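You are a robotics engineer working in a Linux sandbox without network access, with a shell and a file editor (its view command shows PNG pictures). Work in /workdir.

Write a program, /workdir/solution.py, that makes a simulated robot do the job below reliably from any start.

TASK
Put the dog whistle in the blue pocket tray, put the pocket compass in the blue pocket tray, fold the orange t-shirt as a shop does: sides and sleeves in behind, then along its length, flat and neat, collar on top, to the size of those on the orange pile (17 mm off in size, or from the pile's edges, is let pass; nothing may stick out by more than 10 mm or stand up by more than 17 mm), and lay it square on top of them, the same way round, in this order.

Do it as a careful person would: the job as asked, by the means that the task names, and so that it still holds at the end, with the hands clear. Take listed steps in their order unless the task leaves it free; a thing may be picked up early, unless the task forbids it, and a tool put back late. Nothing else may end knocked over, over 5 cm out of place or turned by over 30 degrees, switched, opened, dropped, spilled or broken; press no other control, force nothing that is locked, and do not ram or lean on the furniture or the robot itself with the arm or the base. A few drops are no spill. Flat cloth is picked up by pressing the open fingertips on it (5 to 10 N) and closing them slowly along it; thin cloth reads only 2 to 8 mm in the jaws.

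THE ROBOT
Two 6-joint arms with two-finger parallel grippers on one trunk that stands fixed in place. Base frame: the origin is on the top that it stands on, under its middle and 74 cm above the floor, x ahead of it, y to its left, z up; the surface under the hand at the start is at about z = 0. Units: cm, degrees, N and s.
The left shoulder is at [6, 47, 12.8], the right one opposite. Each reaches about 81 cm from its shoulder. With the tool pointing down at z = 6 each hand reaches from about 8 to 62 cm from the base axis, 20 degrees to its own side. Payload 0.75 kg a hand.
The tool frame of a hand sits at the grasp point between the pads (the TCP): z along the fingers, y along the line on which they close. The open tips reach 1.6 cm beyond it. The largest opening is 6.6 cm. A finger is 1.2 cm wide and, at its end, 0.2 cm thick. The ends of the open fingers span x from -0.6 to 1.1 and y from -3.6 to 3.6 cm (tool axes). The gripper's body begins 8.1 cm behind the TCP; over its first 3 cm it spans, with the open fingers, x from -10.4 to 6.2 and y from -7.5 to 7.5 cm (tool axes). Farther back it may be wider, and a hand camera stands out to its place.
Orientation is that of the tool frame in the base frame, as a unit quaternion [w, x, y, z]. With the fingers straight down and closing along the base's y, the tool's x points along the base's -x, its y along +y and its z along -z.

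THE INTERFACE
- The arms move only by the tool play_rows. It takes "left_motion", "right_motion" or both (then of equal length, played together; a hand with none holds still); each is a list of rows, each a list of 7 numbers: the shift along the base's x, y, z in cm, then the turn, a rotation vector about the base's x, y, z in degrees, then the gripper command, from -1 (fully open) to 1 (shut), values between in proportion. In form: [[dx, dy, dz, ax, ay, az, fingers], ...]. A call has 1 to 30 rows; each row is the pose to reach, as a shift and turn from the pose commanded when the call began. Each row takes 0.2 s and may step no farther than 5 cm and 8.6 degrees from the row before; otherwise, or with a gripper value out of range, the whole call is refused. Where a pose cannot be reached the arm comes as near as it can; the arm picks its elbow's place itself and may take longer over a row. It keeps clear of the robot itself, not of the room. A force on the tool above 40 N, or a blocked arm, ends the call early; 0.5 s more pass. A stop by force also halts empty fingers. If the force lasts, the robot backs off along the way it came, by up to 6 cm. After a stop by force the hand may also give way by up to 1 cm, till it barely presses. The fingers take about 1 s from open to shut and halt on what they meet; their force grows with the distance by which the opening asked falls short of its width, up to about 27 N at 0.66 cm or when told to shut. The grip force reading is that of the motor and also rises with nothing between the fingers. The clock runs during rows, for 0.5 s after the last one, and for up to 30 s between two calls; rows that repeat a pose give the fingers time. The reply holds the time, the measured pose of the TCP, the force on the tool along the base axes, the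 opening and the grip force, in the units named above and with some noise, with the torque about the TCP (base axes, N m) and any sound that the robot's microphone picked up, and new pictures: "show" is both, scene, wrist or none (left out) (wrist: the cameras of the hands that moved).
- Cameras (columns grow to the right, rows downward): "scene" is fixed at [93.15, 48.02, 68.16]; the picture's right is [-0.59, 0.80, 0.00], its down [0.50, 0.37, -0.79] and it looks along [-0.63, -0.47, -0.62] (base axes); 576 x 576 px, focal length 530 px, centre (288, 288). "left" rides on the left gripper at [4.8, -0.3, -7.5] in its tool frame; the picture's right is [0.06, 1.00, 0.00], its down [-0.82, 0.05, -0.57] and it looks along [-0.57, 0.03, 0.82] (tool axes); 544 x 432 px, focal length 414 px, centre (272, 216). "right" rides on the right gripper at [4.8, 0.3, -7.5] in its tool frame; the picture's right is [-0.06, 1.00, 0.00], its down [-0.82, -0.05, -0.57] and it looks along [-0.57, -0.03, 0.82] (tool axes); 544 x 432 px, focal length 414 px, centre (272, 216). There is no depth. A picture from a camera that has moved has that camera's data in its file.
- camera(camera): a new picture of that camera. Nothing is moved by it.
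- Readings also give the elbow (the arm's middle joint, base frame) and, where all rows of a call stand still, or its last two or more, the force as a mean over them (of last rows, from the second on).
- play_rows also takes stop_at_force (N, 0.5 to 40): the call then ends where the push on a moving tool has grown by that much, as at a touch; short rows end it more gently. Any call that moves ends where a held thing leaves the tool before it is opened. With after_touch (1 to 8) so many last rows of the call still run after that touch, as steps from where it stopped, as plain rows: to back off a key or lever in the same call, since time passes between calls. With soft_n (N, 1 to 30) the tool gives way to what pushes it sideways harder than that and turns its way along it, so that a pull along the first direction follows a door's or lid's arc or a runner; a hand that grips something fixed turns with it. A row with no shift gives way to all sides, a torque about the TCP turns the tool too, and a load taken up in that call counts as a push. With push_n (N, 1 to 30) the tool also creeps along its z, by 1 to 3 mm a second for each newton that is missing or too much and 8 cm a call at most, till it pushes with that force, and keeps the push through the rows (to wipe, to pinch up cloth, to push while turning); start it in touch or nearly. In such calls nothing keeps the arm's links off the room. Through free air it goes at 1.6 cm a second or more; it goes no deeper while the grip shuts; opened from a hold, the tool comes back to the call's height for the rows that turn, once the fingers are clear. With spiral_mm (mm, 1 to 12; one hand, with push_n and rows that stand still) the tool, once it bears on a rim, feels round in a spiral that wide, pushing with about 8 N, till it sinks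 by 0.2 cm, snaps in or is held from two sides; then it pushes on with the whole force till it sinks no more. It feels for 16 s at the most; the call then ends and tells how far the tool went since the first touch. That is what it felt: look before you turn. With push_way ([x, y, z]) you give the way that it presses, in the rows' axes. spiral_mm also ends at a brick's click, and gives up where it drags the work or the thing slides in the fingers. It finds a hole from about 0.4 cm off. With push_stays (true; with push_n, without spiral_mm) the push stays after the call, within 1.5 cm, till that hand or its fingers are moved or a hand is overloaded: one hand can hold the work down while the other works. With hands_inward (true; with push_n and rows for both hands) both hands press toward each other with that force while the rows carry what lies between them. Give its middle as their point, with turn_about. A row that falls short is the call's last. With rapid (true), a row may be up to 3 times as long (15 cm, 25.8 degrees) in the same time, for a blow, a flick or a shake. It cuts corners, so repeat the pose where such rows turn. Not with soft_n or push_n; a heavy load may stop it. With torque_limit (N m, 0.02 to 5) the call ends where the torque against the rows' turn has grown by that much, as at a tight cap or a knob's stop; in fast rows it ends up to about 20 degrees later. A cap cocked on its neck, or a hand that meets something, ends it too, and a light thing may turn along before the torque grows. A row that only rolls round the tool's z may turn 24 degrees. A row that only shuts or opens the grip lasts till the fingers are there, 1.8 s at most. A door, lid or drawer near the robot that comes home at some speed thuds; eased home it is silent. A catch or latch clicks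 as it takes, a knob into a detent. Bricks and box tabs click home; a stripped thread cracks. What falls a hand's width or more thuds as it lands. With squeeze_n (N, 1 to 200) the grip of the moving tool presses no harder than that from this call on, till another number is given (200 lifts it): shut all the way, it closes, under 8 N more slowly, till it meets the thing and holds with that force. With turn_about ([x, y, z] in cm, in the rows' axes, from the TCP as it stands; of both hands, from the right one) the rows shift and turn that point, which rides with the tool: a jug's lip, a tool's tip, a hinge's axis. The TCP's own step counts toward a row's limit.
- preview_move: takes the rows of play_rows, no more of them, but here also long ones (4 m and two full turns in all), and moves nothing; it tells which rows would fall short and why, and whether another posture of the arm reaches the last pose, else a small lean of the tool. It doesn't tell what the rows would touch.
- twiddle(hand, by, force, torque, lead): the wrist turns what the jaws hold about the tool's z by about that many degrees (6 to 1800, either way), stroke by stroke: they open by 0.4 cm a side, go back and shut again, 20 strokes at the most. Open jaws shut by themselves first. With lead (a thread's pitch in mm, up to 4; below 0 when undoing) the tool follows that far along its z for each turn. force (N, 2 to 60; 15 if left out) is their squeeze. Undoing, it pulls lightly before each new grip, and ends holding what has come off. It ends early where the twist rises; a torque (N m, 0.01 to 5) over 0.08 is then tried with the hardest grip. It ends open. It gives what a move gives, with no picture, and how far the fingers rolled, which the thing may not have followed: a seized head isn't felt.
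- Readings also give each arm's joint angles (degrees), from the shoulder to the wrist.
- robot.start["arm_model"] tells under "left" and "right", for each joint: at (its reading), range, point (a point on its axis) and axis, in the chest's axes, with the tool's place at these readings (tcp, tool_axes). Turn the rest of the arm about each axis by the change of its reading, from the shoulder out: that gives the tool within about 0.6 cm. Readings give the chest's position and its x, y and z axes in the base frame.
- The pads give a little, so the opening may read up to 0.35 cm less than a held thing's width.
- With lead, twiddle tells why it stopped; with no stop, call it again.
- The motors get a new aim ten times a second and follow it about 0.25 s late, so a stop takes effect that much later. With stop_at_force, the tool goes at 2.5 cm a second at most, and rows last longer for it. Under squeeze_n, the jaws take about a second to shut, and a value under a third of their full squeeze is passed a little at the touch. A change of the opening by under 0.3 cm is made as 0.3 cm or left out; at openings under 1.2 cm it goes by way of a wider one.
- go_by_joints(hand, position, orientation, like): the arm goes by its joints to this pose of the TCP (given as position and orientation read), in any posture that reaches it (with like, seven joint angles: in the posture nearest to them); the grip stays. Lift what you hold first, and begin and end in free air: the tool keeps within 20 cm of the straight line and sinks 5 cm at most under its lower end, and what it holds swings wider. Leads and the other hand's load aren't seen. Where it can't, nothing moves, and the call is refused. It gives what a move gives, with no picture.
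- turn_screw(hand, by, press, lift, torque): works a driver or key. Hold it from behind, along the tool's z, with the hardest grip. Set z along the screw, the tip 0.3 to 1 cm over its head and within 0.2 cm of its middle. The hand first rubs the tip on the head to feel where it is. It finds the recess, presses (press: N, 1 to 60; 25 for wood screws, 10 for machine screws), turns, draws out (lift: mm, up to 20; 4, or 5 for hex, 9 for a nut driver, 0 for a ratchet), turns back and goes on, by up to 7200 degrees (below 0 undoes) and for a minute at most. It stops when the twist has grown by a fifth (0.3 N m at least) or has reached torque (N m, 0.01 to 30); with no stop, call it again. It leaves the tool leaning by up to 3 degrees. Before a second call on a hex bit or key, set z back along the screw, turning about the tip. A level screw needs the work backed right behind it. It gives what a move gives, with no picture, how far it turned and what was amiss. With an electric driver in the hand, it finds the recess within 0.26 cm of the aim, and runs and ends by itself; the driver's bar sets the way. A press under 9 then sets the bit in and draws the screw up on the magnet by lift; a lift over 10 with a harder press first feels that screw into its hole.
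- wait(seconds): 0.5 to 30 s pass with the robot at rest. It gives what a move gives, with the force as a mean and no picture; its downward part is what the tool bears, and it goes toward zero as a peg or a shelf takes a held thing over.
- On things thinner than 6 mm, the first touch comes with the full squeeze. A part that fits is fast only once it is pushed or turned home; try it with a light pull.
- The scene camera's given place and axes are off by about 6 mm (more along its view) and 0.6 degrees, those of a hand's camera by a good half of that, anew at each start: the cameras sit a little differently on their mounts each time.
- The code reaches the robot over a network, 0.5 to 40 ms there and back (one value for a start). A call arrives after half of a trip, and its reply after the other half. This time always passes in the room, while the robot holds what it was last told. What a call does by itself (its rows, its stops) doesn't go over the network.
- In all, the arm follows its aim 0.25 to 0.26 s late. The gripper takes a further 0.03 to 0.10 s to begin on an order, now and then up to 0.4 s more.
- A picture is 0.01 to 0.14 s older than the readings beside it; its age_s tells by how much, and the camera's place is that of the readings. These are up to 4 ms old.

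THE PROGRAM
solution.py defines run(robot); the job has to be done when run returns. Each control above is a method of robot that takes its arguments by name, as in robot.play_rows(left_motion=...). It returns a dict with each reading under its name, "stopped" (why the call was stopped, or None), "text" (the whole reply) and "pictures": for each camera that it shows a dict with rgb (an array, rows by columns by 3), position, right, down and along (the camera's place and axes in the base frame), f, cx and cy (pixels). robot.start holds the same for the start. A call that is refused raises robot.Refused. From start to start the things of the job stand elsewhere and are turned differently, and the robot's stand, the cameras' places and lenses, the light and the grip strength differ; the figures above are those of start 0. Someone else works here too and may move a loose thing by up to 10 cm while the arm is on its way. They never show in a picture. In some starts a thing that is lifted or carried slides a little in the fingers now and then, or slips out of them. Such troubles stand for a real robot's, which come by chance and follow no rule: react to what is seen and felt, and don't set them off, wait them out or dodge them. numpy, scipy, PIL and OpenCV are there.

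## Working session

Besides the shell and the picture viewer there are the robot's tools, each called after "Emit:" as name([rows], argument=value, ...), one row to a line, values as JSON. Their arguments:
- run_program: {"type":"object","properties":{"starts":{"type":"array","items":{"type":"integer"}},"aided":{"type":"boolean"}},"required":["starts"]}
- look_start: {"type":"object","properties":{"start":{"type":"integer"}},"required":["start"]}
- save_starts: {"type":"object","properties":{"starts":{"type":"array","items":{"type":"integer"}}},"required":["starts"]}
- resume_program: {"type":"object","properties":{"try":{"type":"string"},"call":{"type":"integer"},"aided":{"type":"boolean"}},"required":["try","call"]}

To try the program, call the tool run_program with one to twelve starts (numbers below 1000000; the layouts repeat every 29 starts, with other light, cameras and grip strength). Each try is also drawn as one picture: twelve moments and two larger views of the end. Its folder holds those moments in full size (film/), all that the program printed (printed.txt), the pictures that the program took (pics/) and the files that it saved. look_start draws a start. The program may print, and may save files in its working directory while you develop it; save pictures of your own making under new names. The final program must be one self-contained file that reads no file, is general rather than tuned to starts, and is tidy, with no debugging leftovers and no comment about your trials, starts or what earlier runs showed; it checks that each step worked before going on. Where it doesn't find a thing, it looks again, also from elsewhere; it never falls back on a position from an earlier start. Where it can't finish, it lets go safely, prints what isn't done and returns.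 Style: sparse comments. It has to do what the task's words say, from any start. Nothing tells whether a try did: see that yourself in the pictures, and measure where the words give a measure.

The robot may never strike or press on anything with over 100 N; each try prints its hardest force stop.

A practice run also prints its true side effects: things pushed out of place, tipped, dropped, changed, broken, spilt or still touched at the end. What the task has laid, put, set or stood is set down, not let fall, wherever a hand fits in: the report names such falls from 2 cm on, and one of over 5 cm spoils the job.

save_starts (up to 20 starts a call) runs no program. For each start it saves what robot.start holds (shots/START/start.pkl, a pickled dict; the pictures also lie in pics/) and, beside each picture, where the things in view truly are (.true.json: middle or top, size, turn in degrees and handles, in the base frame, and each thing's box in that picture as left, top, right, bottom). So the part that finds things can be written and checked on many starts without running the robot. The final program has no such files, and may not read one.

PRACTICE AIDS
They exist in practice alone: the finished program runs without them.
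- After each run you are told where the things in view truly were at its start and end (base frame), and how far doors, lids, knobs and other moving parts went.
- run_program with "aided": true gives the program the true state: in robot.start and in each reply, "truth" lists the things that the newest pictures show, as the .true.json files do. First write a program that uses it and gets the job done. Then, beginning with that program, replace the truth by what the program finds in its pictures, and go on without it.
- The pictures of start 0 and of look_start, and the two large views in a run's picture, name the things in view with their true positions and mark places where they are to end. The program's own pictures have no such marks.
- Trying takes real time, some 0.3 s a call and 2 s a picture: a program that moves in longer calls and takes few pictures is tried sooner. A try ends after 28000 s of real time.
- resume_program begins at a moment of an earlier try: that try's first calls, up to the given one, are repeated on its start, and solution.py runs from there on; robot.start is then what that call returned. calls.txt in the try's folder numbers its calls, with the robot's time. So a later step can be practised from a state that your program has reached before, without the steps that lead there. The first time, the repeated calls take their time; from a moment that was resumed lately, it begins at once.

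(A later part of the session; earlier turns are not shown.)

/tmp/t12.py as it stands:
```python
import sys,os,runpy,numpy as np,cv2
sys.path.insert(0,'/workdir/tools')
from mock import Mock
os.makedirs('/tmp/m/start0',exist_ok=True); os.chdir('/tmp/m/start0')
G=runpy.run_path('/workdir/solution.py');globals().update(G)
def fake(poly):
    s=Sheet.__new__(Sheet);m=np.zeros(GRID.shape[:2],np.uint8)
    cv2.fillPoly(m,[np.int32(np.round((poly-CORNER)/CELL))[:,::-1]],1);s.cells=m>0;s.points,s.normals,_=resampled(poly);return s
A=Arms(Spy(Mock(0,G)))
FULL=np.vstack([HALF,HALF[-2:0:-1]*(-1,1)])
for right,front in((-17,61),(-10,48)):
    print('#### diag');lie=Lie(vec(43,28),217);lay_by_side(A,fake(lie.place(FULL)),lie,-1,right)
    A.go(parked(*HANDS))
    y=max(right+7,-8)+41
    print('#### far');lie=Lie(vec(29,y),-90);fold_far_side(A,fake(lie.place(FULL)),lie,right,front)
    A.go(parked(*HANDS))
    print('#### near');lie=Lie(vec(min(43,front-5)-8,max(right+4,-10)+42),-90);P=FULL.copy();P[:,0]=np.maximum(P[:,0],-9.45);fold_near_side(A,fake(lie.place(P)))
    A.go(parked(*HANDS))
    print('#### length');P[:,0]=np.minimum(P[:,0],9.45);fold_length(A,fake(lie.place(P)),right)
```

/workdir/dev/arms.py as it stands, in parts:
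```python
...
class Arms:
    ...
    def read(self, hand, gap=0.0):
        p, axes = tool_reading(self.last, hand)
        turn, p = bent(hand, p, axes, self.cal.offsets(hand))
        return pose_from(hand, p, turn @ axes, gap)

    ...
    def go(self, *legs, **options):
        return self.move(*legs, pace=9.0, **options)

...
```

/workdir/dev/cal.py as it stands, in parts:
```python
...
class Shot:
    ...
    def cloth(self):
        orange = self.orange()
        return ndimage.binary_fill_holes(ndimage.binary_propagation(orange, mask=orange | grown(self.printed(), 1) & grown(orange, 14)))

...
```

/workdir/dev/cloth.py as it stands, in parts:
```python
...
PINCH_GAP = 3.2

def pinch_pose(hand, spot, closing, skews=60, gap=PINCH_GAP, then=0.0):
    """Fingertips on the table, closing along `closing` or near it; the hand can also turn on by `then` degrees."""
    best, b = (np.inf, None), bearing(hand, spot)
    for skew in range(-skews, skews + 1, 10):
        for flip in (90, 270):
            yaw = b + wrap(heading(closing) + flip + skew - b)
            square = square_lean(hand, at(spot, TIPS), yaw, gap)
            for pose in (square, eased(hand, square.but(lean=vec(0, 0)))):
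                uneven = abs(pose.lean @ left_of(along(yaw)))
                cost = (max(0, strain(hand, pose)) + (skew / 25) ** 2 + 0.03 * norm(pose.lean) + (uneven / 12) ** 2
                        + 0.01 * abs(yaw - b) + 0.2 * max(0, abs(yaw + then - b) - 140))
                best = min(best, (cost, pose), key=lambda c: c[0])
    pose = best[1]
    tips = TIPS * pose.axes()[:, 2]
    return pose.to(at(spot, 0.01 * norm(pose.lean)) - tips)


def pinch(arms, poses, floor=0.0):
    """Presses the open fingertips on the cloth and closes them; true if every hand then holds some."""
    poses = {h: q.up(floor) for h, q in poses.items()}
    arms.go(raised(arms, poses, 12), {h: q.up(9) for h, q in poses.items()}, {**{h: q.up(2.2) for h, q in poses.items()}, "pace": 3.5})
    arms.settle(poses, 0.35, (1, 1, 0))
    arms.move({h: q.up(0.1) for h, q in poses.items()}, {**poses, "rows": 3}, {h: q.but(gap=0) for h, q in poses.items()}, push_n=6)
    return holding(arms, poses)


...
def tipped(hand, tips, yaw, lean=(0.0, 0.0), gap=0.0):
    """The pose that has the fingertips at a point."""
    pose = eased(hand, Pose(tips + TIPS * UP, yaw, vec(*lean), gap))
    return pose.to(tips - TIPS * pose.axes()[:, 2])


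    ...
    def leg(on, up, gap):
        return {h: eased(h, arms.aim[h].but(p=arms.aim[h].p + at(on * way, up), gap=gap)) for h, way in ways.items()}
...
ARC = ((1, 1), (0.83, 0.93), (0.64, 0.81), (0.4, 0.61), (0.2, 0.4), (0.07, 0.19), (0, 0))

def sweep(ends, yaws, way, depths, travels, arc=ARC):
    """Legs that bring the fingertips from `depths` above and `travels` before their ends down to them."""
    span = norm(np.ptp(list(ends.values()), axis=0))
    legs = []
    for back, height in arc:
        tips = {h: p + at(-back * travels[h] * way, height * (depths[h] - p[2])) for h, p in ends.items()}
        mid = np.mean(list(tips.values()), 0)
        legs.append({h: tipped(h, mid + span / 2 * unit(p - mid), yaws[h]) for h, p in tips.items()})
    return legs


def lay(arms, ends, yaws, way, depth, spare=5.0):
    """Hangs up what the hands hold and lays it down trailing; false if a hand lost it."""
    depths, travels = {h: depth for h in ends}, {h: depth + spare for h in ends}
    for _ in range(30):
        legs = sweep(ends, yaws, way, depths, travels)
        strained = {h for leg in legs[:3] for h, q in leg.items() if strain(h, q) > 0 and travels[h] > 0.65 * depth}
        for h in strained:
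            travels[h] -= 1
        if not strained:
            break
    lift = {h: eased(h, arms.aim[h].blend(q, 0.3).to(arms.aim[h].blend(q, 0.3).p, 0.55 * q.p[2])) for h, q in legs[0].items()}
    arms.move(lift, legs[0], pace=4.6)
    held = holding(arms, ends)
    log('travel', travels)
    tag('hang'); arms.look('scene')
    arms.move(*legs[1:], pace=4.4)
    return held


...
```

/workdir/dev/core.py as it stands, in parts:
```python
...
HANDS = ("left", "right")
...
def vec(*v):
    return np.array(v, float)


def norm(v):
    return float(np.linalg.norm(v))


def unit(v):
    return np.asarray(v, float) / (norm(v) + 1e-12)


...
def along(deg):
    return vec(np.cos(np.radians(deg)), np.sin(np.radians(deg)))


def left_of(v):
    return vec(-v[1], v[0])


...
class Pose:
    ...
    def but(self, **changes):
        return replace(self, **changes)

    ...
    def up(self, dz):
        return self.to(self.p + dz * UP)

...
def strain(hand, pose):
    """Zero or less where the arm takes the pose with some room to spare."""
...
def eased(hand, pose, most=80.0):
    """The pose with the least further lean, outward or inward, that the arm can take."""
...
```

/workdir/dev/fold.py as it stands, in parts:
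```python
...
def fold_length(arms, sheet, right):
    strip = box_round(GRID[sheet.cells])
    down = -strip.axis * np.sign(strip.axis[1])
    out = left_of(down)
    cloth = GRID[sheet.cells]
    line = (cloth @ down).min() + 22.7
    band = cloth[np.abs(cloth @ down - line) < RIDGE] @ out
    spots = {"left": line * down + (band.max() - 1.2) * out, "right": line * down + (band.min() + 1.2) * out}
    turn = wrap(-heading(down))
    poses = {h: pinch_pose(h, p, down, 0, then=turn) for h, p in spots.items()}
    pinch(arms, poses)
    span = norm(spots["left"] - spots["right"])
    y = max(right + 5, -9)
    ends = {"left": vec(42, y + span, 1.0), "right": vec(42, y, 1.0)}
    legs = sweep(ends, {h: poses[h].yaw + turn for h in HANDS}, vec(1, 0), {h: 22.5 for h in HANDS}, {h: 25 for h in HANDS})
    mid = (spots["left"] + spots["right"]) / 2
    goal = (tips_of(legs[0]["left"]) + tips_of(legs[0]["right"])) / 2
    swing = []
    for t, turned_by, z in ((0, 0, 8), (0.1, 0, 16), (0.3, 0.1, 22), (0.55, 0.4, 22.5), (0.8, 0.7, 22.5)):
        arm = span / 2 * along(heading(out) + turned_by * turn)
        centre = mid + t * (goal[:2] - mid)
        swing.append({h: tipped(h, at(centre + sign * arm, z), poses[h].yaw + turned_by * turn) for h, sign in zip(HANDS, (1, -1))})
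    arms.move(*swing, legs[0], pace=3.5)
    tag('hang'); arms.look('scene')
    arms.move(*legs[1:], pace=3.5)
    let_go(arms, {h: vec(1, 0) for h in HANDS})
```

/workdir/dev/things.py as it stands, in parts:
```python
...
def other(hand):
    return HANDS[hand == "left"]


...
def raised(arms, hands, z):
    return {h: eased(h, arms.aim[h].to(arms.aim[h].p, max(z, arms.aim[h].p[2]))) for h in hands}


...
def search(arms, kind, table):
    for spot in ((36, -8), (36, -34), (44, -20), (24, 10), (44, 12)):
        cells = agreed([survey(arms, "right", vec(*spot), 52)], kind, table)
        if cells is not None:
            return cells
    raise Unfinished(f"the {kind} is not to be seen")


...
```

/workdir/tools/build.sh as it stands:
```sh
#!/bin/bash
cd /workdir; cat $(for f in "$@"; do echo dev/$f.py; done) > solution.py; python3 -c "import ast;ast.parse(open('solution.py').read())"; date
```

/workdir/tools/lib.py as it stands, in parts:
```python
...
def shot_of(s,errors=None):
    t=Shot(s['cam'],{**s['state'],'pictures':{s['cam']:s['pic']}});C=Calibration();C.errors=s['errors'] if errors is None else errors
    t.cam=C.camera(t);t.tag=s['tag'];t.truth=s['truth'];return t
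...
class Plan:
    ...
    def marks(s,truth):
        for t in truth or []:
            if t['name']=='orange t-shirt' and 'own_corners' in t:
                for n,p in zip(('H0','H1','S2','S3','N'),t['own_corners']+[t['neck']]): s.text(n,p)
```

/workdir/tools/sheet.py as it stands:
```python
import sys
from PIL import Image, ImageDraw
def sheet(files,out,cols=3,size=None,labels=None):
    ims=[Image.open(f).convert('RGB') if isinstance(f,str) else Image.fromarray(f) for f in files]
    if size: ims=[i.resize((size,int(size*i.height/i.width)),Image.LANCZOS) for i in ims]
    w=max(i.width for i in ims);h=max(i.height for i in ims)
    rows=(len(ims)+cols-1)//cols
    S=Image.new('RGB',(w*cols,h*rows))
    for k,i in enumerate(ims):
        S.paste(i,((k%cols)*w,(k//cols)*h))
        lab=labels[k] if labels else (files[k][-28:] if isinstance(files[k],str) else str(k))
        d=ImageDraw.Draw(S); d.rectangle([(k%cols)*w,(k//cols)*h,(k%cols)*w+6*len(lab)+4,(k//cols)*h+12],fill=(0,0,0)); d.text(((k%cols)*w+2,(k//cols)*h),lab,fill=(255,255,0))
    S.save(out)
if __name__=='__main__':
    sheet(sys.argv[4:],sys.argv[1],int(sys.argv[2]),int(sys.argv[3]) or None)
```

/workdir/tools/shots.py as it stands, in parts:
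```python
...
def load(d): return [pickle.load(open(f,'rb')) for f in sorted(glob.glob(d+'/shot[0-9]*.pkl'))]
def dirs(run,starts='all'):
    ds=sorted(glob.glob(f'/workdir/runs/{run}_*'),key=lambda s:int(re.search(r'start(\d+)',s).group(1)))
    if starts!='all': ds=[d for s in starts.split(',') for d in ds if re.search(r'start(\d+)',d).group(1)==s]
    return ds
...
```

```bash
cd /workdir && python3 - <<'E'
p='dev/cloth.py';s=open(p).read()
s=s.replace('''def pinch_pose(hand, spot, closing, skews=60, gap=PINCH_GAP, then=0.0):''','''def pinch_pose(hand, spot, closing, skews=60, gap=PINCH_GAP, then=0.0, lean=(0.0, 0.0)):''')
s=s.replace('''            for pose in (square, eased(hand, square.but(lean=vec(0, 0)))):
                uneven = abs(pose.lean @ left_of(along(yaw)))
                cost = (max(0, strain(hand, pose)) + (skew / 25) ** 2 + 0.03 * norm(pose.lean) + (uneven / 12) ** 2''','''            for pose in (square, eased(hand, square.but(lean=vec(*lean)))):
                uneven = abs(pose.lean @ left_of(along(yaw)))
                cost = (max(0, strain(hand, pose)) + (skew / 25) ** 2 + 0.03 * norm(pose.lean - lean) + (uneven / 12) ** 2''')
s=s.replace('''    arms.go(raised(arms, poses, 12), {h: q.up(9) for h, q in poses.items()}''','''    arms.go(raised(arms, poses, 12), {h: eased(h, q.up(9)) for h, q in poses.items()}''')
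s=s.replace('''def sweep(ends, yaws, way, depths, travels, arc=ARC):''','''def sweep(ends, yaws, way, depths, travels, inward=0.0):''')
s=s.replace("for back, height in arc:","for back, height in ARC:")
s=s.replace('''        legs.append({h: tipped(h, mid + span / 2 * unit(p - mid), yaws[h]) for h, p in tips.items()})
    return legs
''','''        legs.append({h: tipped(h, mid + span / 2 * unit(p - mid), yaws[h], inward * unit(mid - p)[:2]) for h, p in tips.items()})
    return legs


def cramped(hand, leg):
    """Whether the hand, or the cloth that it holds, is out of reach or too near the trunk."""
    ends = [q.p[:2] for q in leg.values()]
    line = np.linspace(ends[0], ends[-1], 21)
    nearest = min(line, key=norm)
    mine = norm(nearest - leg[hand].p[:2]) <= norm(ends[0] - ends[-1]) / 2
    return strain(hand, leg[hand]) > 0 or (mine and norm(nearest) < 11) or norm(leg[hand].p[:2]) < 15
''')
s=s.replace("strained = {h for leg in legs[:3] for h, q in leg.items() if strain(h, q) > 0 and travels[h] > 0.65 * depth}","strained = {h for leg in legs[:3] for h in leg if cramped(h, leg) and travels[h] > 0.65 * depth}")
open(p,'w').write(s)
p='dev/fold.py';s=open(p).read()
s=s.replace("poses = {h: pinch_pose(h, p, down, 0, then=turn) for h, p in spots.items()}","poses = {h: pinch_pose(h, p, down, 0, then=turn, lean=16 * unit(spots[other(h)] - p)) for h, p in spots.items()}")
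s=s.replace("{h: 25 for h in HANDS})","{h: 25 for h in HANDS}, 16)")
s=s.replace("poses[h].yaw + turned_by * turn) for h, sign","poses[h].yaw + turned_by * turn, -16 * sign * unit(arm)) for h, sign")
open(p,'w').write(s)
E
tools/build.sh core cal arms see things shirt cloth fold dev e9; sed -i 's/if sn>7/if sn>3/' tools/mock.py; OMP_NUM_THREADS=1 python3 /tmp/t12.py 2>&1 | grep -v "shot\|==" | sed 's/ e=\[[^]]*\] tr=\[[^]]*\] F=\[[^]]*\]//g' | cut -c1-150 | grep -B1 "strain\|travel\|###\|Error"
```

```text
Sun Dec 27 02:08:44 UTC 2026
#### diag
--
 t=6.7 r=1 move l p=[58.6 28.5 40.9] w=0.3 | r p=[56.7 -9.1 39.6] w=0.3
travel {'left': 42.5, 'right': 42.5}
--
 t=15.1 r=1 move l p=[24.  42.  31.8] w=6.6 | r p=[ 23.6 -40.3  32.2] w=6.6
#### far
--
 t=21.8 r=1 move l p=[ 5.3 27.6 37.4] w=0.3 | r p=[ 13.8 -10.3  38.2] w=0.3
travel {'left': 38.0, 'right': 29.0}
--
 t=28.8 r=1 move l p=[23.3 42.2 32.5] w=6.6 | r p=[ 23.3 -40.2  31.8] w=6.6
#### near
--
 t=41.1 r=2 move l p=[23.4 42.3 32.3] w=6.6 | r p=[ 23.4 -40.4  32.3] w=6.6
#### length
--
 t=56.4 r=2 move l p=[45.6  7.9 13.6] w=3.0 | r p=[45.3 -9.2 13.6] w=3.0
#### diag
--
 t=63.9 r=3 move l p=[58.7 33.3 40.8] w=0.3 | r p=[56.7 -4.3 39.4] w=0.3
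travel {'left': 42.5, 'right': 42.5}
--
 t=72.5 r=3 move l p=[24.  42.  31.9] w=6.6 | r p=[ 23.7 -40.2  32.1] w=6.6
#### far
--
 t=79.2 r=3 move l p=[ 3.5 31.3 37.4] w=0.3 | r p=[14.5 -6.3 38.5] w=0.3
travel {'left': 40.0, 'right': 28.0}
--
 t=86.6 r=4 move l p=[23.3 42.2 32.5] w=6.6 | r p=[ 23.3 -40.2  31.8] w=6.6
#### near
--
 t=98.9 r=4 move l p=[23.5 42.2 32.3] w=6.6 | r p=[ 23.4 -40.4  32.3] w=6.6
#### length
--
 t=102.9 r=4 push l p=[43.7 13.2  1.5] w=0.3 | r p=[26.2 13.   1.4] w=0.3
   strain left 3 [42.  12.4 19.9] [ 59.  40.  35. -11. 113. -43.]
   strain left 3 [38.1 11.9 25.8] [ 59.  34.  35. -15. 117. -56.]
```

Emit:
run_program(starts=[0,3,13,7,23,19], aided=true)

```text
start 0: the program ran to its end; ended at 210 s after 127 calls; force stops 9, the hardest at 57 N; side effects: none; picture: runs/010_start0/film.png
truly, at the start (base frame, cm): dog whistle middle [50.6, -10.0, 0.9], turned -24.0 degrees; blue pocket tray top [51.2, -25.1, 0.4], turned 71.0 degrees; pocket compass middle [43.4, 0.5, 0.9], turned -152.0 degrees; orange t-shirt middle [43.9, 33.8, 2.2], its own corners (two of the hem, then the upper outer ends) [[48.2, 31.9, 0.1], [44.6, 35.2, 2.2], [52.4, 27.4, 0.3], [46.9, 41.3, 0.1]], the middle of its top edge [34.1, 25.8, 0.4], 24% lying open; folded orange t-shirt middle [24.2, -27.4, 3.1], turned 77.0 degrees; folded orange t-shirt middle [23.3, -27.3, 1.0], turned 75.0 degrees; pocket tray middle [51.2, -25.1, 1.4], turned 71.0 degrees
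truly, at the end (base frame, cm): dog whistle middle [50.6, -27.7, 1.3], turned -10.0 degrees; blue pocket tray top [50.9, -24.7, 0.4], turned 71.0 degrees; pocket compass middle [52.4, -21.3, 1.3], turned -94.0 degrees; orange t-shirt middle [19.4, -7.0, 2.9], its own corners (two of the hem, then the upper outer ends) [[34.0, -9.3, 0.2], [11.7, -3.9, 0.2], [13.6, -3.2, 0.3], [24.9, -9.9, 0.6]], the middle of its top edge [23.8, -2.0, 0.7], 22% lying open; folded orange t-shirt middle [24.2, -27.4, 3.1], turned 77.0 degrees; folded orange t-shirt middle [23.3, -27.3, 1.0], turned 75.0 degrees; pocket tray middle [50.9, -24.7, 1.4], turned 71.0 degrees

start 3: the program ran to its end; ended at 200 s after 125 calls; force stops 6, the hardest at 43 N; side effects: none; picture: runs/010_start3/film.png
truly, at the start (base frame, cm): dog whistle middle [34.3, -31.4, 0.9], turned -172.0 degrees; blue pocket tray top [53.2, -45.6, 0.4], turned 96.0 degrees; pocket compass middle [43.5, -10.2, 0.9], turned -25.0 degrees; orange t-shirt middle [39.5, 13.8, 2.2], its own corners (two of the hem, then the upper outer ends) [[43.9, 12.7, 0.1], [39.8, 15.3, 2.2], [48.9, 8.8, 0.3], [41.2, 21.7, 0.1]], the middle of its top edge [31.1, 4.3, 0.4], 24% lying open; folded orange t-shirt middle [31.7, -48.0, 3.1], turned 101.0 degrees; folded orange t-shirt middle [30.6, -49.3, 1.0], turned 98.0 degrees; pocket tray middle [53.2, -45.6, 1.4], turned 96.0 degrees
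truly, at the end (base frame, cm): dog whistle middle [53.5, -47.9, 1.3], turned 153.0 degrees; blue pocket tray top [53.2, -45.6, 0.4], turned 96.0 degrees; pocket compass middle [53.0, -42.0, 1.3], turned -115.0 degrees; orange t-shirt middle [38.1, -5.6, 1.3], its own corners (two of the hem, then the upper outer ends) [[12.8, -8.8, 1.3], [42.0, -15.1, 2.5], [52.3, 10.1, 1.1], [43.1, -16.0, 3.6]], the middle of its top edge [44.1, -2.4, 1.6], 38% lying open; folded orange t-shirt middle [31.7, -48.0, 3.1], turned 101.0 degrees; folded orange t-shirt middle [30.6, -49.3, 1.0], turned 98.0 degrees; pocket tray middle [53.2, -45.6, 1.4], turned 96.0 degrees

start 13: the program ran to its end; ended at 208 s after 126 calls; force stops 6, the hardest at 40 N; side effects: none; picture: runs/010_start13/film.png
truly, at the start (base frame, cm): dog whistle middle [39.9, -5.5, 0.9], turned 146.0 degrees; blue pocket tray top [28.1, -37.1, 0.4], turned 85.0 degrees; pocket compass middle [19.1, -3.7, 0.9], turned 53.0 degrees; orange t-shirt middle [26.8, 31.5, 2.2], its own corners (two of the hem, then the upper outer ends) [[31.4, 31.2, 0.1], [26.9, 33.1, 2.2], [37.0, 28.3, 0.3], [27.2, 39.6, 0.1]], the middle of its top edge [20.2, 20.7, 0.4], 24% lying open; folded orange t-shirt middle [6.3, -24.0, 3.1], turned 85.0 degrees; folded orange t-shirt middle [5.3, -23.9, 1.0], turned 83.0 degrees; pocket tray middle [28.1, -37.1, 1.4], turned 85.0 degrees
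truly, at the end (base frame, cm): dog whistle middle [27.6, -40.6, 1.3], turned -173.0 degrees; blue pocket tray top [28.1, -37.1, 0.4], turned 85.0 degrees; pocket compass middle [28.4, -34.1, 1.3], turned 24.0 degrees; orange t-shirt middle [40.6, -5.0, -1.1], its own corners (two of the hem, then the upper outer ends) [[49.6, -8.1, -17.6], [51.8, -5.0, -12.8], [41.5, -10.4, 2.8], [46.6, -11.1, 2.5]], the middle of its top edge [21.7, -6.1, 0.8], 26% lying open; pocket tray middle [28.1, -37.1, 1.4], turned 85.0 degrees; folded orange t-shirt middle [6.3, -24.0, 3.1], turned 85.0 degrees; folded orange t-shirt middle [5.3, -23.9, 1.0], turned 83.0 degrees

start 7: the program ran to its end; ended at 76 s after 43 calls; force stops 0; side effects: none; picture: runs/010_start7/film.png
truly, at the start (base frame, cm): dog whistle middle [46.4, 1.2, 0.9], turned -124.0 degrees; blue pocket tray top [53.6, -26.5, 0.4], turned 82.0 degrees; pocket compass middle [27.1, 3.9, 0.9], turned -15.0 degrees; orange t-shirt middle [38.7, 33.3, 2.2], its own corners (two of the hem, then the upper outer ends) [[43.3, 33.3, 0.1], [38.6, 34.9, 2.2], [49.0, 30.8, 0.3], [38.4, 41.4, 0.1]], the middle of its top edge [32.8, 22.1, 0.4], 24% lying open; folded orange t-shirt middle [31.5, -28.2, 3.1], turned 60.0 degrees; folded orange t-shirt middle [30.7, -28.5, 1.0], turned 57.0 degrees; pocket tray middle [53.6, -26.5, 1.4], turned 82.0 degrees
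truly, at the end (base frame, cm): dog whistle middle [46.4, 1.2, 0.9], turned -124.0 degrees; blue pocket tray top [53.6, -26.5, 0.4], turned 82.0 degrees; pocket compass middle [27.1, 3.9, 0.9], turned -15.0 degrees; orange t-shirt middle [38.7, 33.3, 2.2], its own corners (two of the hem, then the upper outer ends) [[43.3, 33.3, 0.1], [38.6, 34.9, 2.2], [49.0, 30.8, 0.3], [38.4, 41.4, 0.1]], the middle of its top edge [32.8, 22.1, 0.4], 24% lying open; pocket tray middle [53.6, -26.5, 1.4], turned 82.0 degrees; folded orange t-shirt middle [31.5, -28.2, 3.1], turned 60.0 degrees; folded orange t-shirt middle [30.7, -28.5, 1.0], turned 57.0 degrees
EXC <run_path>.Unfinished: the whistle is not to be seen from near by

start 23: the program ran to its end; ended at 239 s after 154 calls; force stops 5, the hardest at 63 N; side effects: none; picture: runs/010_start23/film.png
truly, at the start (base frame, cm): dog whistle middle [26.1, -2.5, 0.9], turned 99.0 degrees; blue pocket tray top [36.6, -21.3, 0.4], turned 102.0 degrees; pocket compass middle [14.8, 8.3, 0.9], turned -13.0 degrees; orange t-shirt middle [31.4, 35.8, 2.2], its own corners (two of the hem, then the upper outer ends) [[35.5, 33.5, 0.1], [32.2, 37.2, 2.2], [39.2, 28.5, 0.3], [35.2, 43.0, 0.1]], the middle of its top edge [20.9, 28.8, 0.4], 24% lying open; pocket tray middle [36.6, -21.3, 1.4], turned 102.0 degrees; folded orange t-shirt middle [11.2, -21.4, 3.1], turned 108.0 degrees; folded orange t-shirt middle [10.3, -22.4, 1.0], turned 105.0 degrees
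truly, at the end (base frame, cm): dog whistle middle [37.7, -24.5, 1.3], turned 20.0 degrees; blue pocket tray top [36.6, -21.3, 0.4], turned 102.0 degrees; pocket compass middle [36.5, -17.3, 1.3], turned -122.0 degrees; orange t-shirt middle [28.1, 15.7, 1.9], its own corners (two of the hem, then the upper outer ends) [[7.7, 14.6, 0.2], [25.9, 13.2, 0.8], [37.0, 21.6, 0.9], [11.0, 21.2, 1.4]], the middle of its top edge [28.5, 7.6, 0.2], 29% lying open; folded orange t-shirt middle [11.2, -21.4, 3.1], turned 108.0 degrees; folded orange t-shirt middle [10.3, -22.4, 1.0], turned 105.0 degrees; pocket tray middle [36.6, -21.3, 1.4], turned 102.0 degrees

start 19: the program ran to its end; ended at 86 s after 55 calls; force stops 0; side effects: none; picture: runs/010_start19/film.png
truly, at the start (base frame, cm): dog whistle middle [55.5, -7.2, 0.9], turned 27.0 degrees; blue pocket tray top [54.5, -31.5, 0.4], turned 95.0 degrees; pocket compass middle [39.9, 7.2, 0.9], turned 159.0 degrees; orange t-shirt middle [33.5, 33.7, 2.2], its own corners (two of the hem, then the upper outer ends) [[38.0, 32.7, 0.1], [33.8, 35.2, 2.2], [43.1, 29.2, 0.3], [34.8, 41.7, 0.1]], the middle of its top edge [25.6, 23.8, 0.4], 24% lying open; folded orange t-shirt middle [29.5, -28.0, 3.1], turned 120.0 degrees; folded orange t-shirt middle [28.9, -28.5, 1.0], turned 118.0 degrees
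truly, at the end (base frame, cm): dog whistle middle [55.5, -7.2, 0.9], turned 27.0 degrees; blue pocket tray top [54.5, -31.5, 0.4], turned 95.0 degrees; pocket compass middle [39.9, 7.2, 0.9], turned 159.0 degrees; orange t-shirt middle [33.5, 33.7, 2.2], its own corners (two of the hem, then the upper outer ends) [[38.0, 32.7, 0.1], [33.8, 35.2, 2.2], [43.1, 29.2, 0.3], [34.8, 41.7, 0.1]], the middle of its top edge [25.6, 23.8, 0.4], 24% lying open; pocket tray middle [54.5, -31.5, 1.4], turned 95.0 degrees; folded orange t-shirt middle [29.5, -28.0, 3.1], turned 120.0 degrees; folded orange t-shirt middle [28.9, -28.5, 1.0], turned 118.0 degrees
EXC <run_path>.Unfinished: the whistle is not to be seen from near by
```

```bash
cd /workdir; cat > tools/plans.py <<'E'
"""plans.py OUT COLS RUN STARTS TAGREGEX [px x0 x1 y0 y1]: top-down views of tagged hand shots"""
exec(open('/workdir/tools/lib.py').read())
out,cols,run,starts,tag=sys.argv[1:6];px,x0,x1,y0,y1=[float(a) for a in sys.argv[6:]] or (4.5,0,62,-22,44)
ims=[];labs=[]
for r in run.split('+'):
  for d in dirs(r,starts):
    S=load(d)
    for i,s in enumerate(S):
        if s['cam']!='scene' and re.search(tag,s['tag']):
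            P=Plan(shot_of(s),(x0,x1),(y0,y1),px)
            nxt=S[i+1] if i+1<len(S) and S[i+1]['cam']=='scene' and S[i+1]['tag']==s['tag'] else s
            P.marks(nxt['truth']);ims.append(P.im);labs.append(f"{d.split('/')[-1]} #{i} {s['tag']}")
contact(ims,out,int(cols),None,labs)
E
OMP_NUM_THREADS=1 python3 tools/plans.py view/a.png 5 010 0,3,13,23 'diag|side|far|near|packet'; for k in 0 3; do sed -n '/== heap/,$p' runs/010_start$k/log.txt | grep -v "^   shot\|shirt {" | sed 's/ tr=\[[^]]*\]//g; s/ r=[0-9]*//' | cut -c1-170 | sed -n '/== diag/,$p' | head -48; done
```

```text
== diag
 t=136.9 move l p=[14.5 19.5 51.8] e=[0.1 0.5 0. ] F=[ -1.   6. -13.] w=6.6 | r p=[ 23.7 -39.8  32.4] e=[-0.3  0.2  0.4] F=[ 1.  0. -7.] w=6.6
sheet area 446.8125 cut 2 ink 0 lie [34.8 12.8] 174 match 0.24 {1: [1.0, 0.0], -1: [0.16, 0.0]}
 t=142.2 move l p=[29.1 24.7 16.8] e=[0. 0. 0.] F=[ 2.  2. -8.] w=3.15 | r p=[24.9 23.3 13.4] e=[0. 0. 0.] F=[ 6. 12. -4.] w=3.9
   STOP stopped in row 10 (right hand): the force on the tool passed its limit at 50 N (the readings are from after the stop) (hand on the other arm); the commanded pose 
    right hand out of reach, approached as far as the arm can: row 10 (row 10: joint 2 at its end (1 is at the shoulder); short by 4.9 cm and 11.0 degrees)
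 t=143.4 push l p=[30.4 26.2 15.3] e=[0. 0. 0.] F=[ 0.  6. -8.] w=3.15 | r p=[25.8 24.6 11.9] e=[0. 0. 0.] F=[ 7. 16. -3.] w=3.6
   STOP stopped in row 3 (right hand): the force on the tool passed its limit at 45 N (the readings are from after the stop) (hand on the other arm); the commanded pose i
 t=149.5 move l p=[59.2 27.6 40.6] e=[-0.1 -0.6  2. ] F=[-17.   6. -14.] w=0.0 | r p=[ 56.3 -10.   39.9] e=[-0.4 -1.1  1.7] F=[-14. -12. -12.] w=0.0
travel {'left': 42.5, 'right': 42.5}
== hang
 t=155.0 move l p=[18.2 27.6  3.9] e=[ 0.2 -0.2  1.5] F=[1. 0. 5.] w=0.0 | r p=[15.4 -8.6  2.9] e=[ 0.1 -0.6  0.5] F=[1. 4. 5.] w=0.0
 t=157.3 move l p=[15.2 27.4 12.8] e=[ 0.2 -0.4  1.4] F=[ 1. -2. -8.] w=3.05 | r p=[ 13.1 -10.7  11.8] e=[-0.  -0.5  0.4] F=[ 0. -1. -7.] w=3.1
== side
 t=160.0 move l p=[14.6 17.9 52.6] e=[0.1 0.3 0.8] F=[ -1.   7. -15.] w=6.55 | r p=[ 23.7 -40.2  32.3] e=[-0.3 -0.2  0.3] F=[-2. -1. -9.] w=6.55
sheet area 447.6875 cut 0 ink 0 lie [34.5 14.2] 176 match 0.25 {1: [1.0, 0.0], -1: [0.0, 0.0]}
 t=164.3 move l p=[31.1 23.5  4.5] e=[-0.  -0.4  0.7] F=[ 1. -1.  5.] w=3.2 | r p=[24.7 23.3  4. ] e=[-0.   0.1  0.3] F=[1. 5. 4.] w=3.15
 t=165.0 settle l p=[31.  24.   4.1] e=[-0.1  0.   0.3] F=[ 2. -2.  4.] w=3.2 | r p=[24.7 23.1  3.3] e=[-0.1 -0.1 -0.4] F=[0. 3. 3.] w=3.15
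 t=167.6 push l p=[31.3 23.8  1.6] e=[0. 0. 0.] F=[ 2.  0. 11.] w=0.25 | r p=[25.2 23.8  1.6] e=[0. 0. 0.] F=[ -6. -28.   9.] w=0.0
 t=172.7 move l p=[18.3 -4.2 36.6] e=[-0.5  0.4  0.3] F=[ -5.  16. -13.] w=0.23 | r p=[14.3 -9.4 36.8] e=[ 0.3 -0.6  0.3] F=[ 2. -5. -8.] w=0.0
travel {'left': 22.0, 'right': 31.0}
== hang
 t=174.7 move l p=[20.2 -4.5 35.6] e=[0. 0. 0.] F=[-3. 10. -6.] w=0.23 | r p=[15.  -9.6 36.7] e=[0. 0. 0.] F=[ -4. -15. -15.] w=0.0
    left hand out of reach, approached as far as the arm can: row 1 (row 1: the arm would meet the other arm; short by 0.8 cm and 0.0 degrees)
    right hand out of reach, approached as far as the arm can: row 1 (row 1: the arm would meet the other arm; short by 1.5 cm and 2.0 degrees)
 t=175.8 move l p=[22.1 -4.6 35.8] e=[0. 0. 0.] F=[ -7.  16. -14.] w=2.23 | r p=[15.8 -9.7 36.8] e=[0. 0. 0.] F=[ -3. -14. -14.] w=2.2
    right hand out of reach, approached as far as the arm can: row 2 (row 2: the arm would meet the other arm; short by 1.4 cm and 0.0 degrees)
== far
 t=178.1 move l p=[10.2 19.1 50.5] e=[ 0.3 -0.3 -1.3] F=[ 1. -1. -8.] w=6.6 | r p=[ 23.5 -38.9  31.2] e=[-0.5  1.1 -0.8] F=[6. 4. 6.] w=6.6
 t=183.4 move l p=[11.4 -3.7 15.7] e=[0. 0. 0.] F=[  2. -13.   5.] w=3.62 | r p=[ 13.9 -13.4  13.1] e=[0. 0. 0.] F=[ 1. -2. -3.] w=3.6
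   STOP stopped in row 12 (right hand): the force on the tool passed its limit at 40 N (the readings are from after the stop) (hand on the other arm); the commanded pose 
    left hand out of reach, approached as far as the arm can: row 12 (row 12: the arm would meet the other arm; short by 1.3 cm and 16.0 degrees)
    right hand out of reach, approached as far as the arm can: row 12 (row 12: the arm would meet the other arm; short by 0.8 cm and 2.0 degrees)
 t=184.7 push l p=[11.2 -3.1 15.6] e=[0. 0. 0.] F=[  3. -12.   7.] w=2.92 | r p=[ 14.5 -13.9  12.5] e=[0. 0. 0.] F=[-1. -5. -5.] w=3.2
   STOP stopped in row 3 (left hand): the force on the tool passed its limit at 42 N (the readings are from after the stop) (hand on the other arm); the commanded pose is
 t=185.8 move l p=[11.3 -2.3 15.7] e=[0. 0. 0.] F=[ 2. -8.  5.] w=0.0 | r p=[ 15.1 -14.3  12.7] e=[0. 0. 0.] F=[ 1. -5. -0.] w=0.0
   STOP stopped in row 3 (left hand): the force on the tool passed its limit at 48 N (the readings are from after the stop) (hand on the other arm); the commanded pose is
== hang
 t=188.0 move l p=[11.8 -1.3 15.9] e=[0. 0. 0.] F=[ 3. -8.  4.] w=0.0 | r p=[ 16.4 -14.4  12.5] e=[0. 0. 0.] F=[5. 2. 1.] w=0.0
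   STOP stopped in row 3 (left hand): the force on the tool passed its limit at 57 N (the readings are from after the stop) (hand on the other arm); the commanded pose is
    right hand out of reach, approached as far as the arm can: row 3 (row 3: the arm would meet the other arm; short by 1.2 cm and 1.0 degrees)
 t=189.6 move l p=[11.6 -0.8 17.1] e=[0. 0. 0.] F=[  3. -15.  10.] w=0.6 | r p=[ 16.5 -14.8  13.1] e=[0. 0. 0.] F=[-2. -8. -3.] w=0.6
   STOP stopped in row 3 (left hand): the force on the tool passed its limit at 41 N (the readings are from after the stop) (hand on the other arm); the commanded pose is
== near
 t=194.2 move l p=[14.5 18.2 51.5] e=[-0.   0.6 -0.3] F=[ -3.   7. -14.] w=6.55 | r p=[ 23.6 -39.9  30.9] e=[-0.4  0.1 -1.1] F=[-0. -0. -7.] w=6.6
strip Box(centre=array([22.5, -4.8]), axis=array([-1. ,  0.3]), size=array([24.5, 15.4])) 269.5625
 t=198.9 move l p=[32.5 -4.5 13.2] e=[0. 0. 0.] F=[ 13. -16.   5.] w=3.2 | r p=[ 31.1 -13.6  11. ] e=[0. 0. 0.] F=[ 7.  6. -3.] w=3.2
   STOP stopped in row 14 (right hand): the force on the tool passed its limit at 40 N (the readings are from after the stop) (hand on the other arm); the commanded pose 
== diag
 t=135.8 move l p=[14.3 19.5 51.7] e=[-0.1  0.4 -0.1] F=[ -3.   6. -16.] w=6.6 | r p=[ 23.8 -40.1  31.8] e=[-0.2 -0.1 -0.2] F=[  0.   2. -10.] w=6.56
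sheet area 995.9375 cut 3 ink 0 lie [ 6.4 14. ] 3 match 0.46 {1: [0.0, 1.0], -1: [0.0, 0.97]}
 t=140.4 move l p=[12.9  3.3  4.4] e=[ 0.4 -0.   0.5] F=[0. 0. 4.] w=3.24 | r p=[48.7  1.4  3.5] e=[-0.3 -0.  -0.4] F=[-16. -18.  -1.] w=3.6
 t=141.1 settle l p=[12.5  3.3  4.2] e=[-0.  -0.   0.3] F=[0. 0. 5.] w=3.24 | r p=[48.9  1.7  3.4] e=[-0.1  0.2 -0.5] F=[-18. -20.  -1.] w=3.6
 t=143.2 push l p=[12.4  3.4  1.5] e=[0. 0. 0.] F=[-0.  8.  6.] w=0.0 | r p=[49.2  2.3  1.9] e=[0. 0. 0.] F=[-9. -8.  9.] w=0.22
 t=147.3 move l p=[59.3 28.  39.2] e=[-0.1 -0.2  0.6] F=[-15.   5. -10.] w=0.0 | r p=[56.7 -9.5 36.3] e=[ 0.1 -0.6 -1.9] F=[ 1.  1. -4.] w=0.2
travel {'left': 42.5, 'right': 42.5}
== hang
 t=153.0 move l p=[18.2 27.6  2.7] e=[ 0.2 -0.2  0.3] F=[2. 0. 5.] w=0.0 | r p=[15.4 -8.6  2.6] e=[ 0.1 -0.6  0.2] F=[1. 4. 5.] w=0.2
 t=154.8 move l p=[15.2 27.6 11.7] e=[ 0.2 -0.2  0.3] F=[ 2. -2. -7.] w=3.0 | r p=[ 13.2 -10.7  11.3] e=[ 0.  -0.5 -0.1] F=[ 0. -2. -7.] w=3.04
== side
 t=156.9 move l p=[32.9 32.7 51.7] e=[-0.3 -0.2 -0.1] F=[ -6.   3. -13.] w=6.6 | r p=[ 23.6 -40.3  32.4] e=[-0.4 -0.3  0.4] F=[-1.  1. -7.] w=6.6
sheet area 474.875 cut 19 ink 0 lie [ 8.  12.2] 337 match 0.22 {1: [0.0, 0.0], -1: [0.0, 0.66]}
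 t=161.4 move l p=[44.5  8.  11.2] e=[0. 0. 0.] F=[ 17. -18.   3.] w=3.24 | r p=[49.2  1.7  9.6] e=[0. 0. 0.] F=[18. 20.  1.] w=3.18
   STOP stopped in row 12 (left hand): the force on the tool passed its limit at 40 N (the readings are from after the stop) (hand on the other arm); the commanded pose i
    right hand out of reach, approached as far as the arm can: row 11 (row 11: the arm would meet the other arm; short by 0.4 cm and 0.0 degrees)
 t=163.8 push l p=[45.   7.6  4.4] e=[0. 0. 0.] F=[2. 6. 4.] w=0.0 | r p=[50.9  3.5  2.8] e=[0. 0. 0.] F=[-16. -26.   0.] w=0.0
 t=168.5 move l p=[16.4 -4.1 36.7] e=[-0.4 -0.8  0.4] F=[-1.  3. -8.] w=0.0 | r p=[14.6 -9.1 38. ] e=[-1.4  1.   1.4] F=[ -0.  -6. -12.] w=0.0
travel {'left': 26.0, 'right': 27.0}
== hang
 t=170.4 move l p=[18.9 -3.7 35.4] e=[0. 0. 0.] F=[ 1. -8.  9.] w=0.0 | r p=[16.1 -9.4 37.7] e=[0. 0. 0.] F=[ 1.  6. 10.] w=0.0
    right hand out of reach, approached as far as the arm can: row 1 (row 1: the arm would meet the other arm; short by 2.0 cm and 2.0 degrees)
 t=172.5 move l p=[21.8 -3.5 44. ] e=[-0.1  0.2 -0.4] F=[ 0. -2. -4.] w=2.9 | r p=[ 18.9 -10.   47. ] e=[-0.2 -0.7  0.4] F=[ -1.  -2. -10.] w=2.96
== far
 t=175.0 move l p=[29.3 32.9 52.4] e=[-0.7  0.1  0.6] F=[ 1. -1. -7.] w=6.6 | r p=[ 23.5 -39.8  32.3] e=[-0.5  0.2  0.3] F=[7. 3. 7.] w=6.6
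 t=178.5 move l p=[29.6  2.1 14.8] e=[0. 0. 0.] F=[  8. -17.   2.] w=3.16 | r p=[ 26.9 -15.5  12.9] e=[0. 0. 0.] F=[ 8. 11.  1.] w=3.24
   STOP stopped in row 8 (right hand): the force on the tool passed its limit at 40 N (the readings are from after the stop) (hand on the other arm); the commanded pose i
    left hand out of reach, approached as far as the arm can: row 7 (row 7: the arm would meet the other arm; short by 2.0 cm and 3.0 degrees)
    right hand out of reach, approached as far as the arm can: row 7 (row 7: the arm would meet the other arm; short by 3.4 cm and 6.0 degrees)
 t=180.0 push l p=[30.  -0.1  6.1] e=[0. 0. 0.] F=[  6. -14.  -0.] w=3.16 | r p=[ 28.5 -15.2   3.8] e=[0. 0. 0.] F=[-0. -5. -9.] w=3.24
   STOP stopped in row 5 (left hand): the force on the tool passed its limit at 43 N (the readings are from after the stop) (hand on the other arm); the commanded pose is
 t=181.1 move l p=[32.2 -0.9  9.2] e=[0. 0. 0.] F=[-2.  2. -2.] w=0.0 | r p=[ 30.9 -14.8   6.3] e=[0. 0. 0.] F=[8. 4. 3.] w=0.0
   STOP stopped in row 3 (left hand): the force on the tool passed its limit at 40 N (the readings are from after the stop) (hand on the other arm); the commanded pose is
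== hang
 t=184.8 move l p=[38.8 -4.4 12.8] e=[0. 0. 0.] F=[ 11. -18.   8.] w=0.0 | r p=[ 36.4 -15.4  10.4] e=[0. 0. 0.] F=[-10. -11.  -8.] w=0.0
   STOP stopped in row 10 (left hand): the force on the tool passed its limit at 40 N (the readings are from after the stop) (hand on the other arm); the commanded pose i
 t=185.7 move l p=[37.1 -3.8 12.7] e=[0. 0. 0.] F=[ 13. -21.   2.] w=2.24 | r p=[ 36.  -15.1  10.5] e=[0. 0. 0.] F=[ 4.  3. -2.] w=2.2
    right hand out of reach, approached as far as the arm can: row 2 (row 2: the arm would meet the other arm; short by 1.4 cm and 1.0 degrees)
== near
 t=187.9 move l p=[32.7 33.6 52.8] e=[-0.4  0.7  1. ] F=[ -7.   2. -17.] w=6.56 | r p=[ 23.4 -40.1  32.1] e=[-0.6 -0.1  0.1] F=[ 0.  2. -8.] w=6.56
strip Box(centre=array([36.6, -6.4]), axis=array([0.9, 0.5]), size=array([45.7, 19.7])) 475.8125
 t=191.3 move l p=[37.9  0.2 21.8] e=[0. 0. 0.] F=[-8. 12. -4.] w=3.72 | r p=[31.2 -9.6 15.3] e=[0. 0. 0.] F=[ -7. -13.  -4.] w=3.7
    left hand out of reach, approached as far as the arm can: row 7 (row 7: the arm would meet the other arm; short by 7.0 cm and 13.0 degrees)
    right hand out of reach, approached as far as the arm can: row 7 (row 7: the arm would meet the other arm; short by 4.4 cm and 8.0 degrees)
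 t=192.5 push l p=[41.  -0.5 16.4] e=[0. 0. 0.] F=[  9. -12.   2.] w=3.2 | r p=[33.3 -8.8 10.8] e=[0. 0. 0.] F=[ 9. 12. -0.] w=3.2
   STOP stopped in row 3 (right hand): the force on the tool passed its limit at 40 N (the readings are from after the stop) (hand on the other arm); the commanded pose i
 t=193.9 move l p=[40.5 -0.6 16.4] e=[0. 0. 0.] F=[-4.  7. -4.] w=0.0 | r p=[33.5 -8.4 11.9] e=[0. 0. 0.] F=[ -1. -11.  -1.] w=0.0
```

View /workdir/view/a.png

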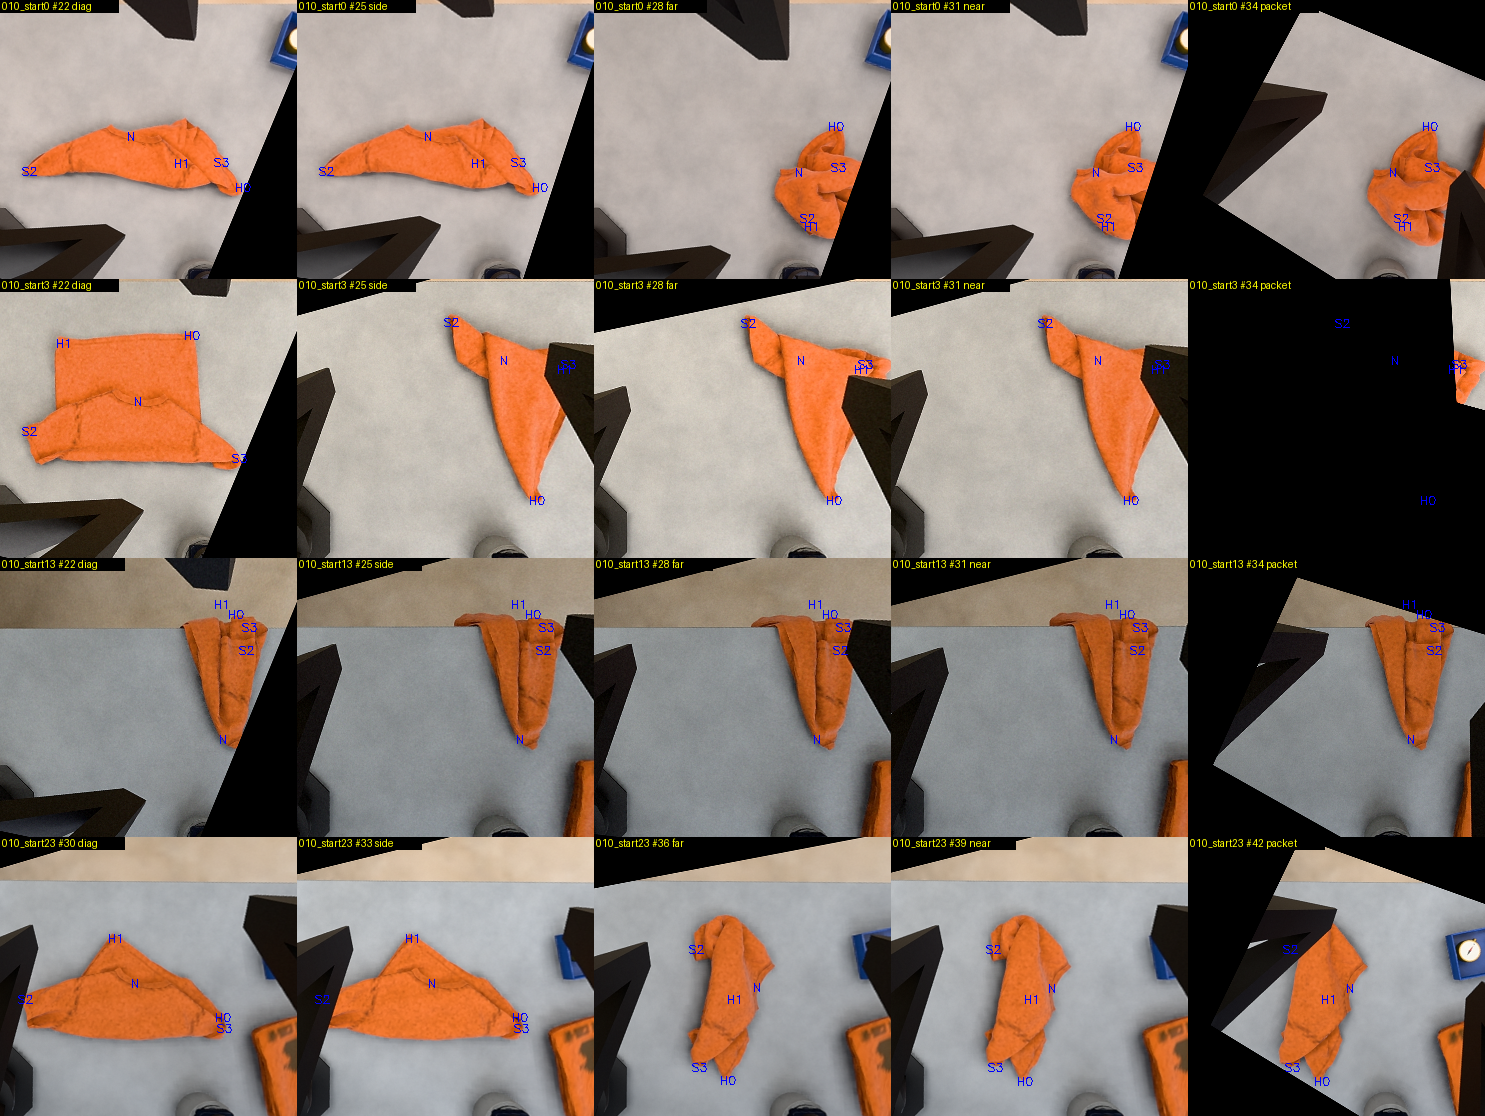

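```bash
cd /workdir && cat > /tmp/t13.py <<'E'
exec(open('/workdir/tools/lib.py').read())
ims=[];labs=[]
for d in dirs('010','0,3,13,23'):
    S=load(d)
    i=[i for i,s in enumerate(S) if s['tag']=='bundle'][0]
    s=S[i];P=Plan(shot_of(s),(8,56),(-12,56),5.5);P.marks(s['truth']);ims.append(P.im);labs.append(d[-10:])
for d in dirs('010','0,3,13,23'):
    S=load(d)
    i=[i for i,s in enumerate(S) if s['tag']=='bundle'][0]
    ims.append(cv2.resize(S[i-1]['pic']['rgb'],(374,374)));labs.append('hang')
for d in dirs('010','7,19'):
    S=load(d)
    for s in S[12:14]: ims.append(cv2.resize(s['pic']['rgb'],(374,297)));labs.append(d[-10:])
contact(ims,'/workdir/view/a.png',4,None,labs)
E
OMP_NUM_THREADS=1 python3 /tmp/t13.py; for k in 0 3 13 23; do sed -n '/^end /,/== diag/p' runs/010_start$k/log.txt | grep "^end\|push\|^tip\|WRONG\|MISS\|STOP" | sed 's/ tr=\[[^]]*\]//g; s/ r=[0-9]*//;s/ e=\[[^]]*\]//g' | cut -c1-130; done; grep -c . runs/010_start23/log.txt
```

```text
end (array([47.1, 48.6]), array([-0.3, -1. ])) [52.4 27.4  0.3]
WRONG END
 t=101.0 push l p=[51.8 28.4  1.4] F=[-2.  1.  9.] w=0.23
tip [34.  9.] [-0.1  1. ] 41.541666666666664
 t=124.6 push r p=[33.5 10.7  2. ] F=[-1. -0. 11.] w=0.47
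end (array([48.7, 12.3]), array([-1. ,  0.2])) [48.9  8.8  0.3]
 t=97.8 push l p=[47.5 12.2  2.1] F=[-0. -1.  9.] w=0.18
tip [32.4  8.9] [0.1 1. ] 41.630622821842024
 t=122.7 push r p=[32.1 10.5  1.8] F=[-2. -0. 11.] w=0.5
end (array([35.5, 31.5]), array([-1., -0.])) [37.  28.3  0.3]
 t=94.2 push l p=[17.9 38.5 53.6] F=[ 2. -1. 13.] w=4.2
tip [19.5 19.2] [0.4 0.9] 34.39258666880638
 t=130.6 push r p=[20.7 20.4  2.1] F=[ -3. -12.  11.] w=0.42
end (array([40.6, 31.4]), array([-0.9,  0.3])) [39.2 28.5  0.3]
 t=132.3 push l p=[39.4 31.8  2.1] F=[-0.  1. 11.] w=0.14
tip [36.8 11.4] [-0.6  0.8] 39.217970541273296
 t=152.4 push r p=[35.7 12.8  2.1] F=[ -6. -15.   9.] w=0.32
173
```

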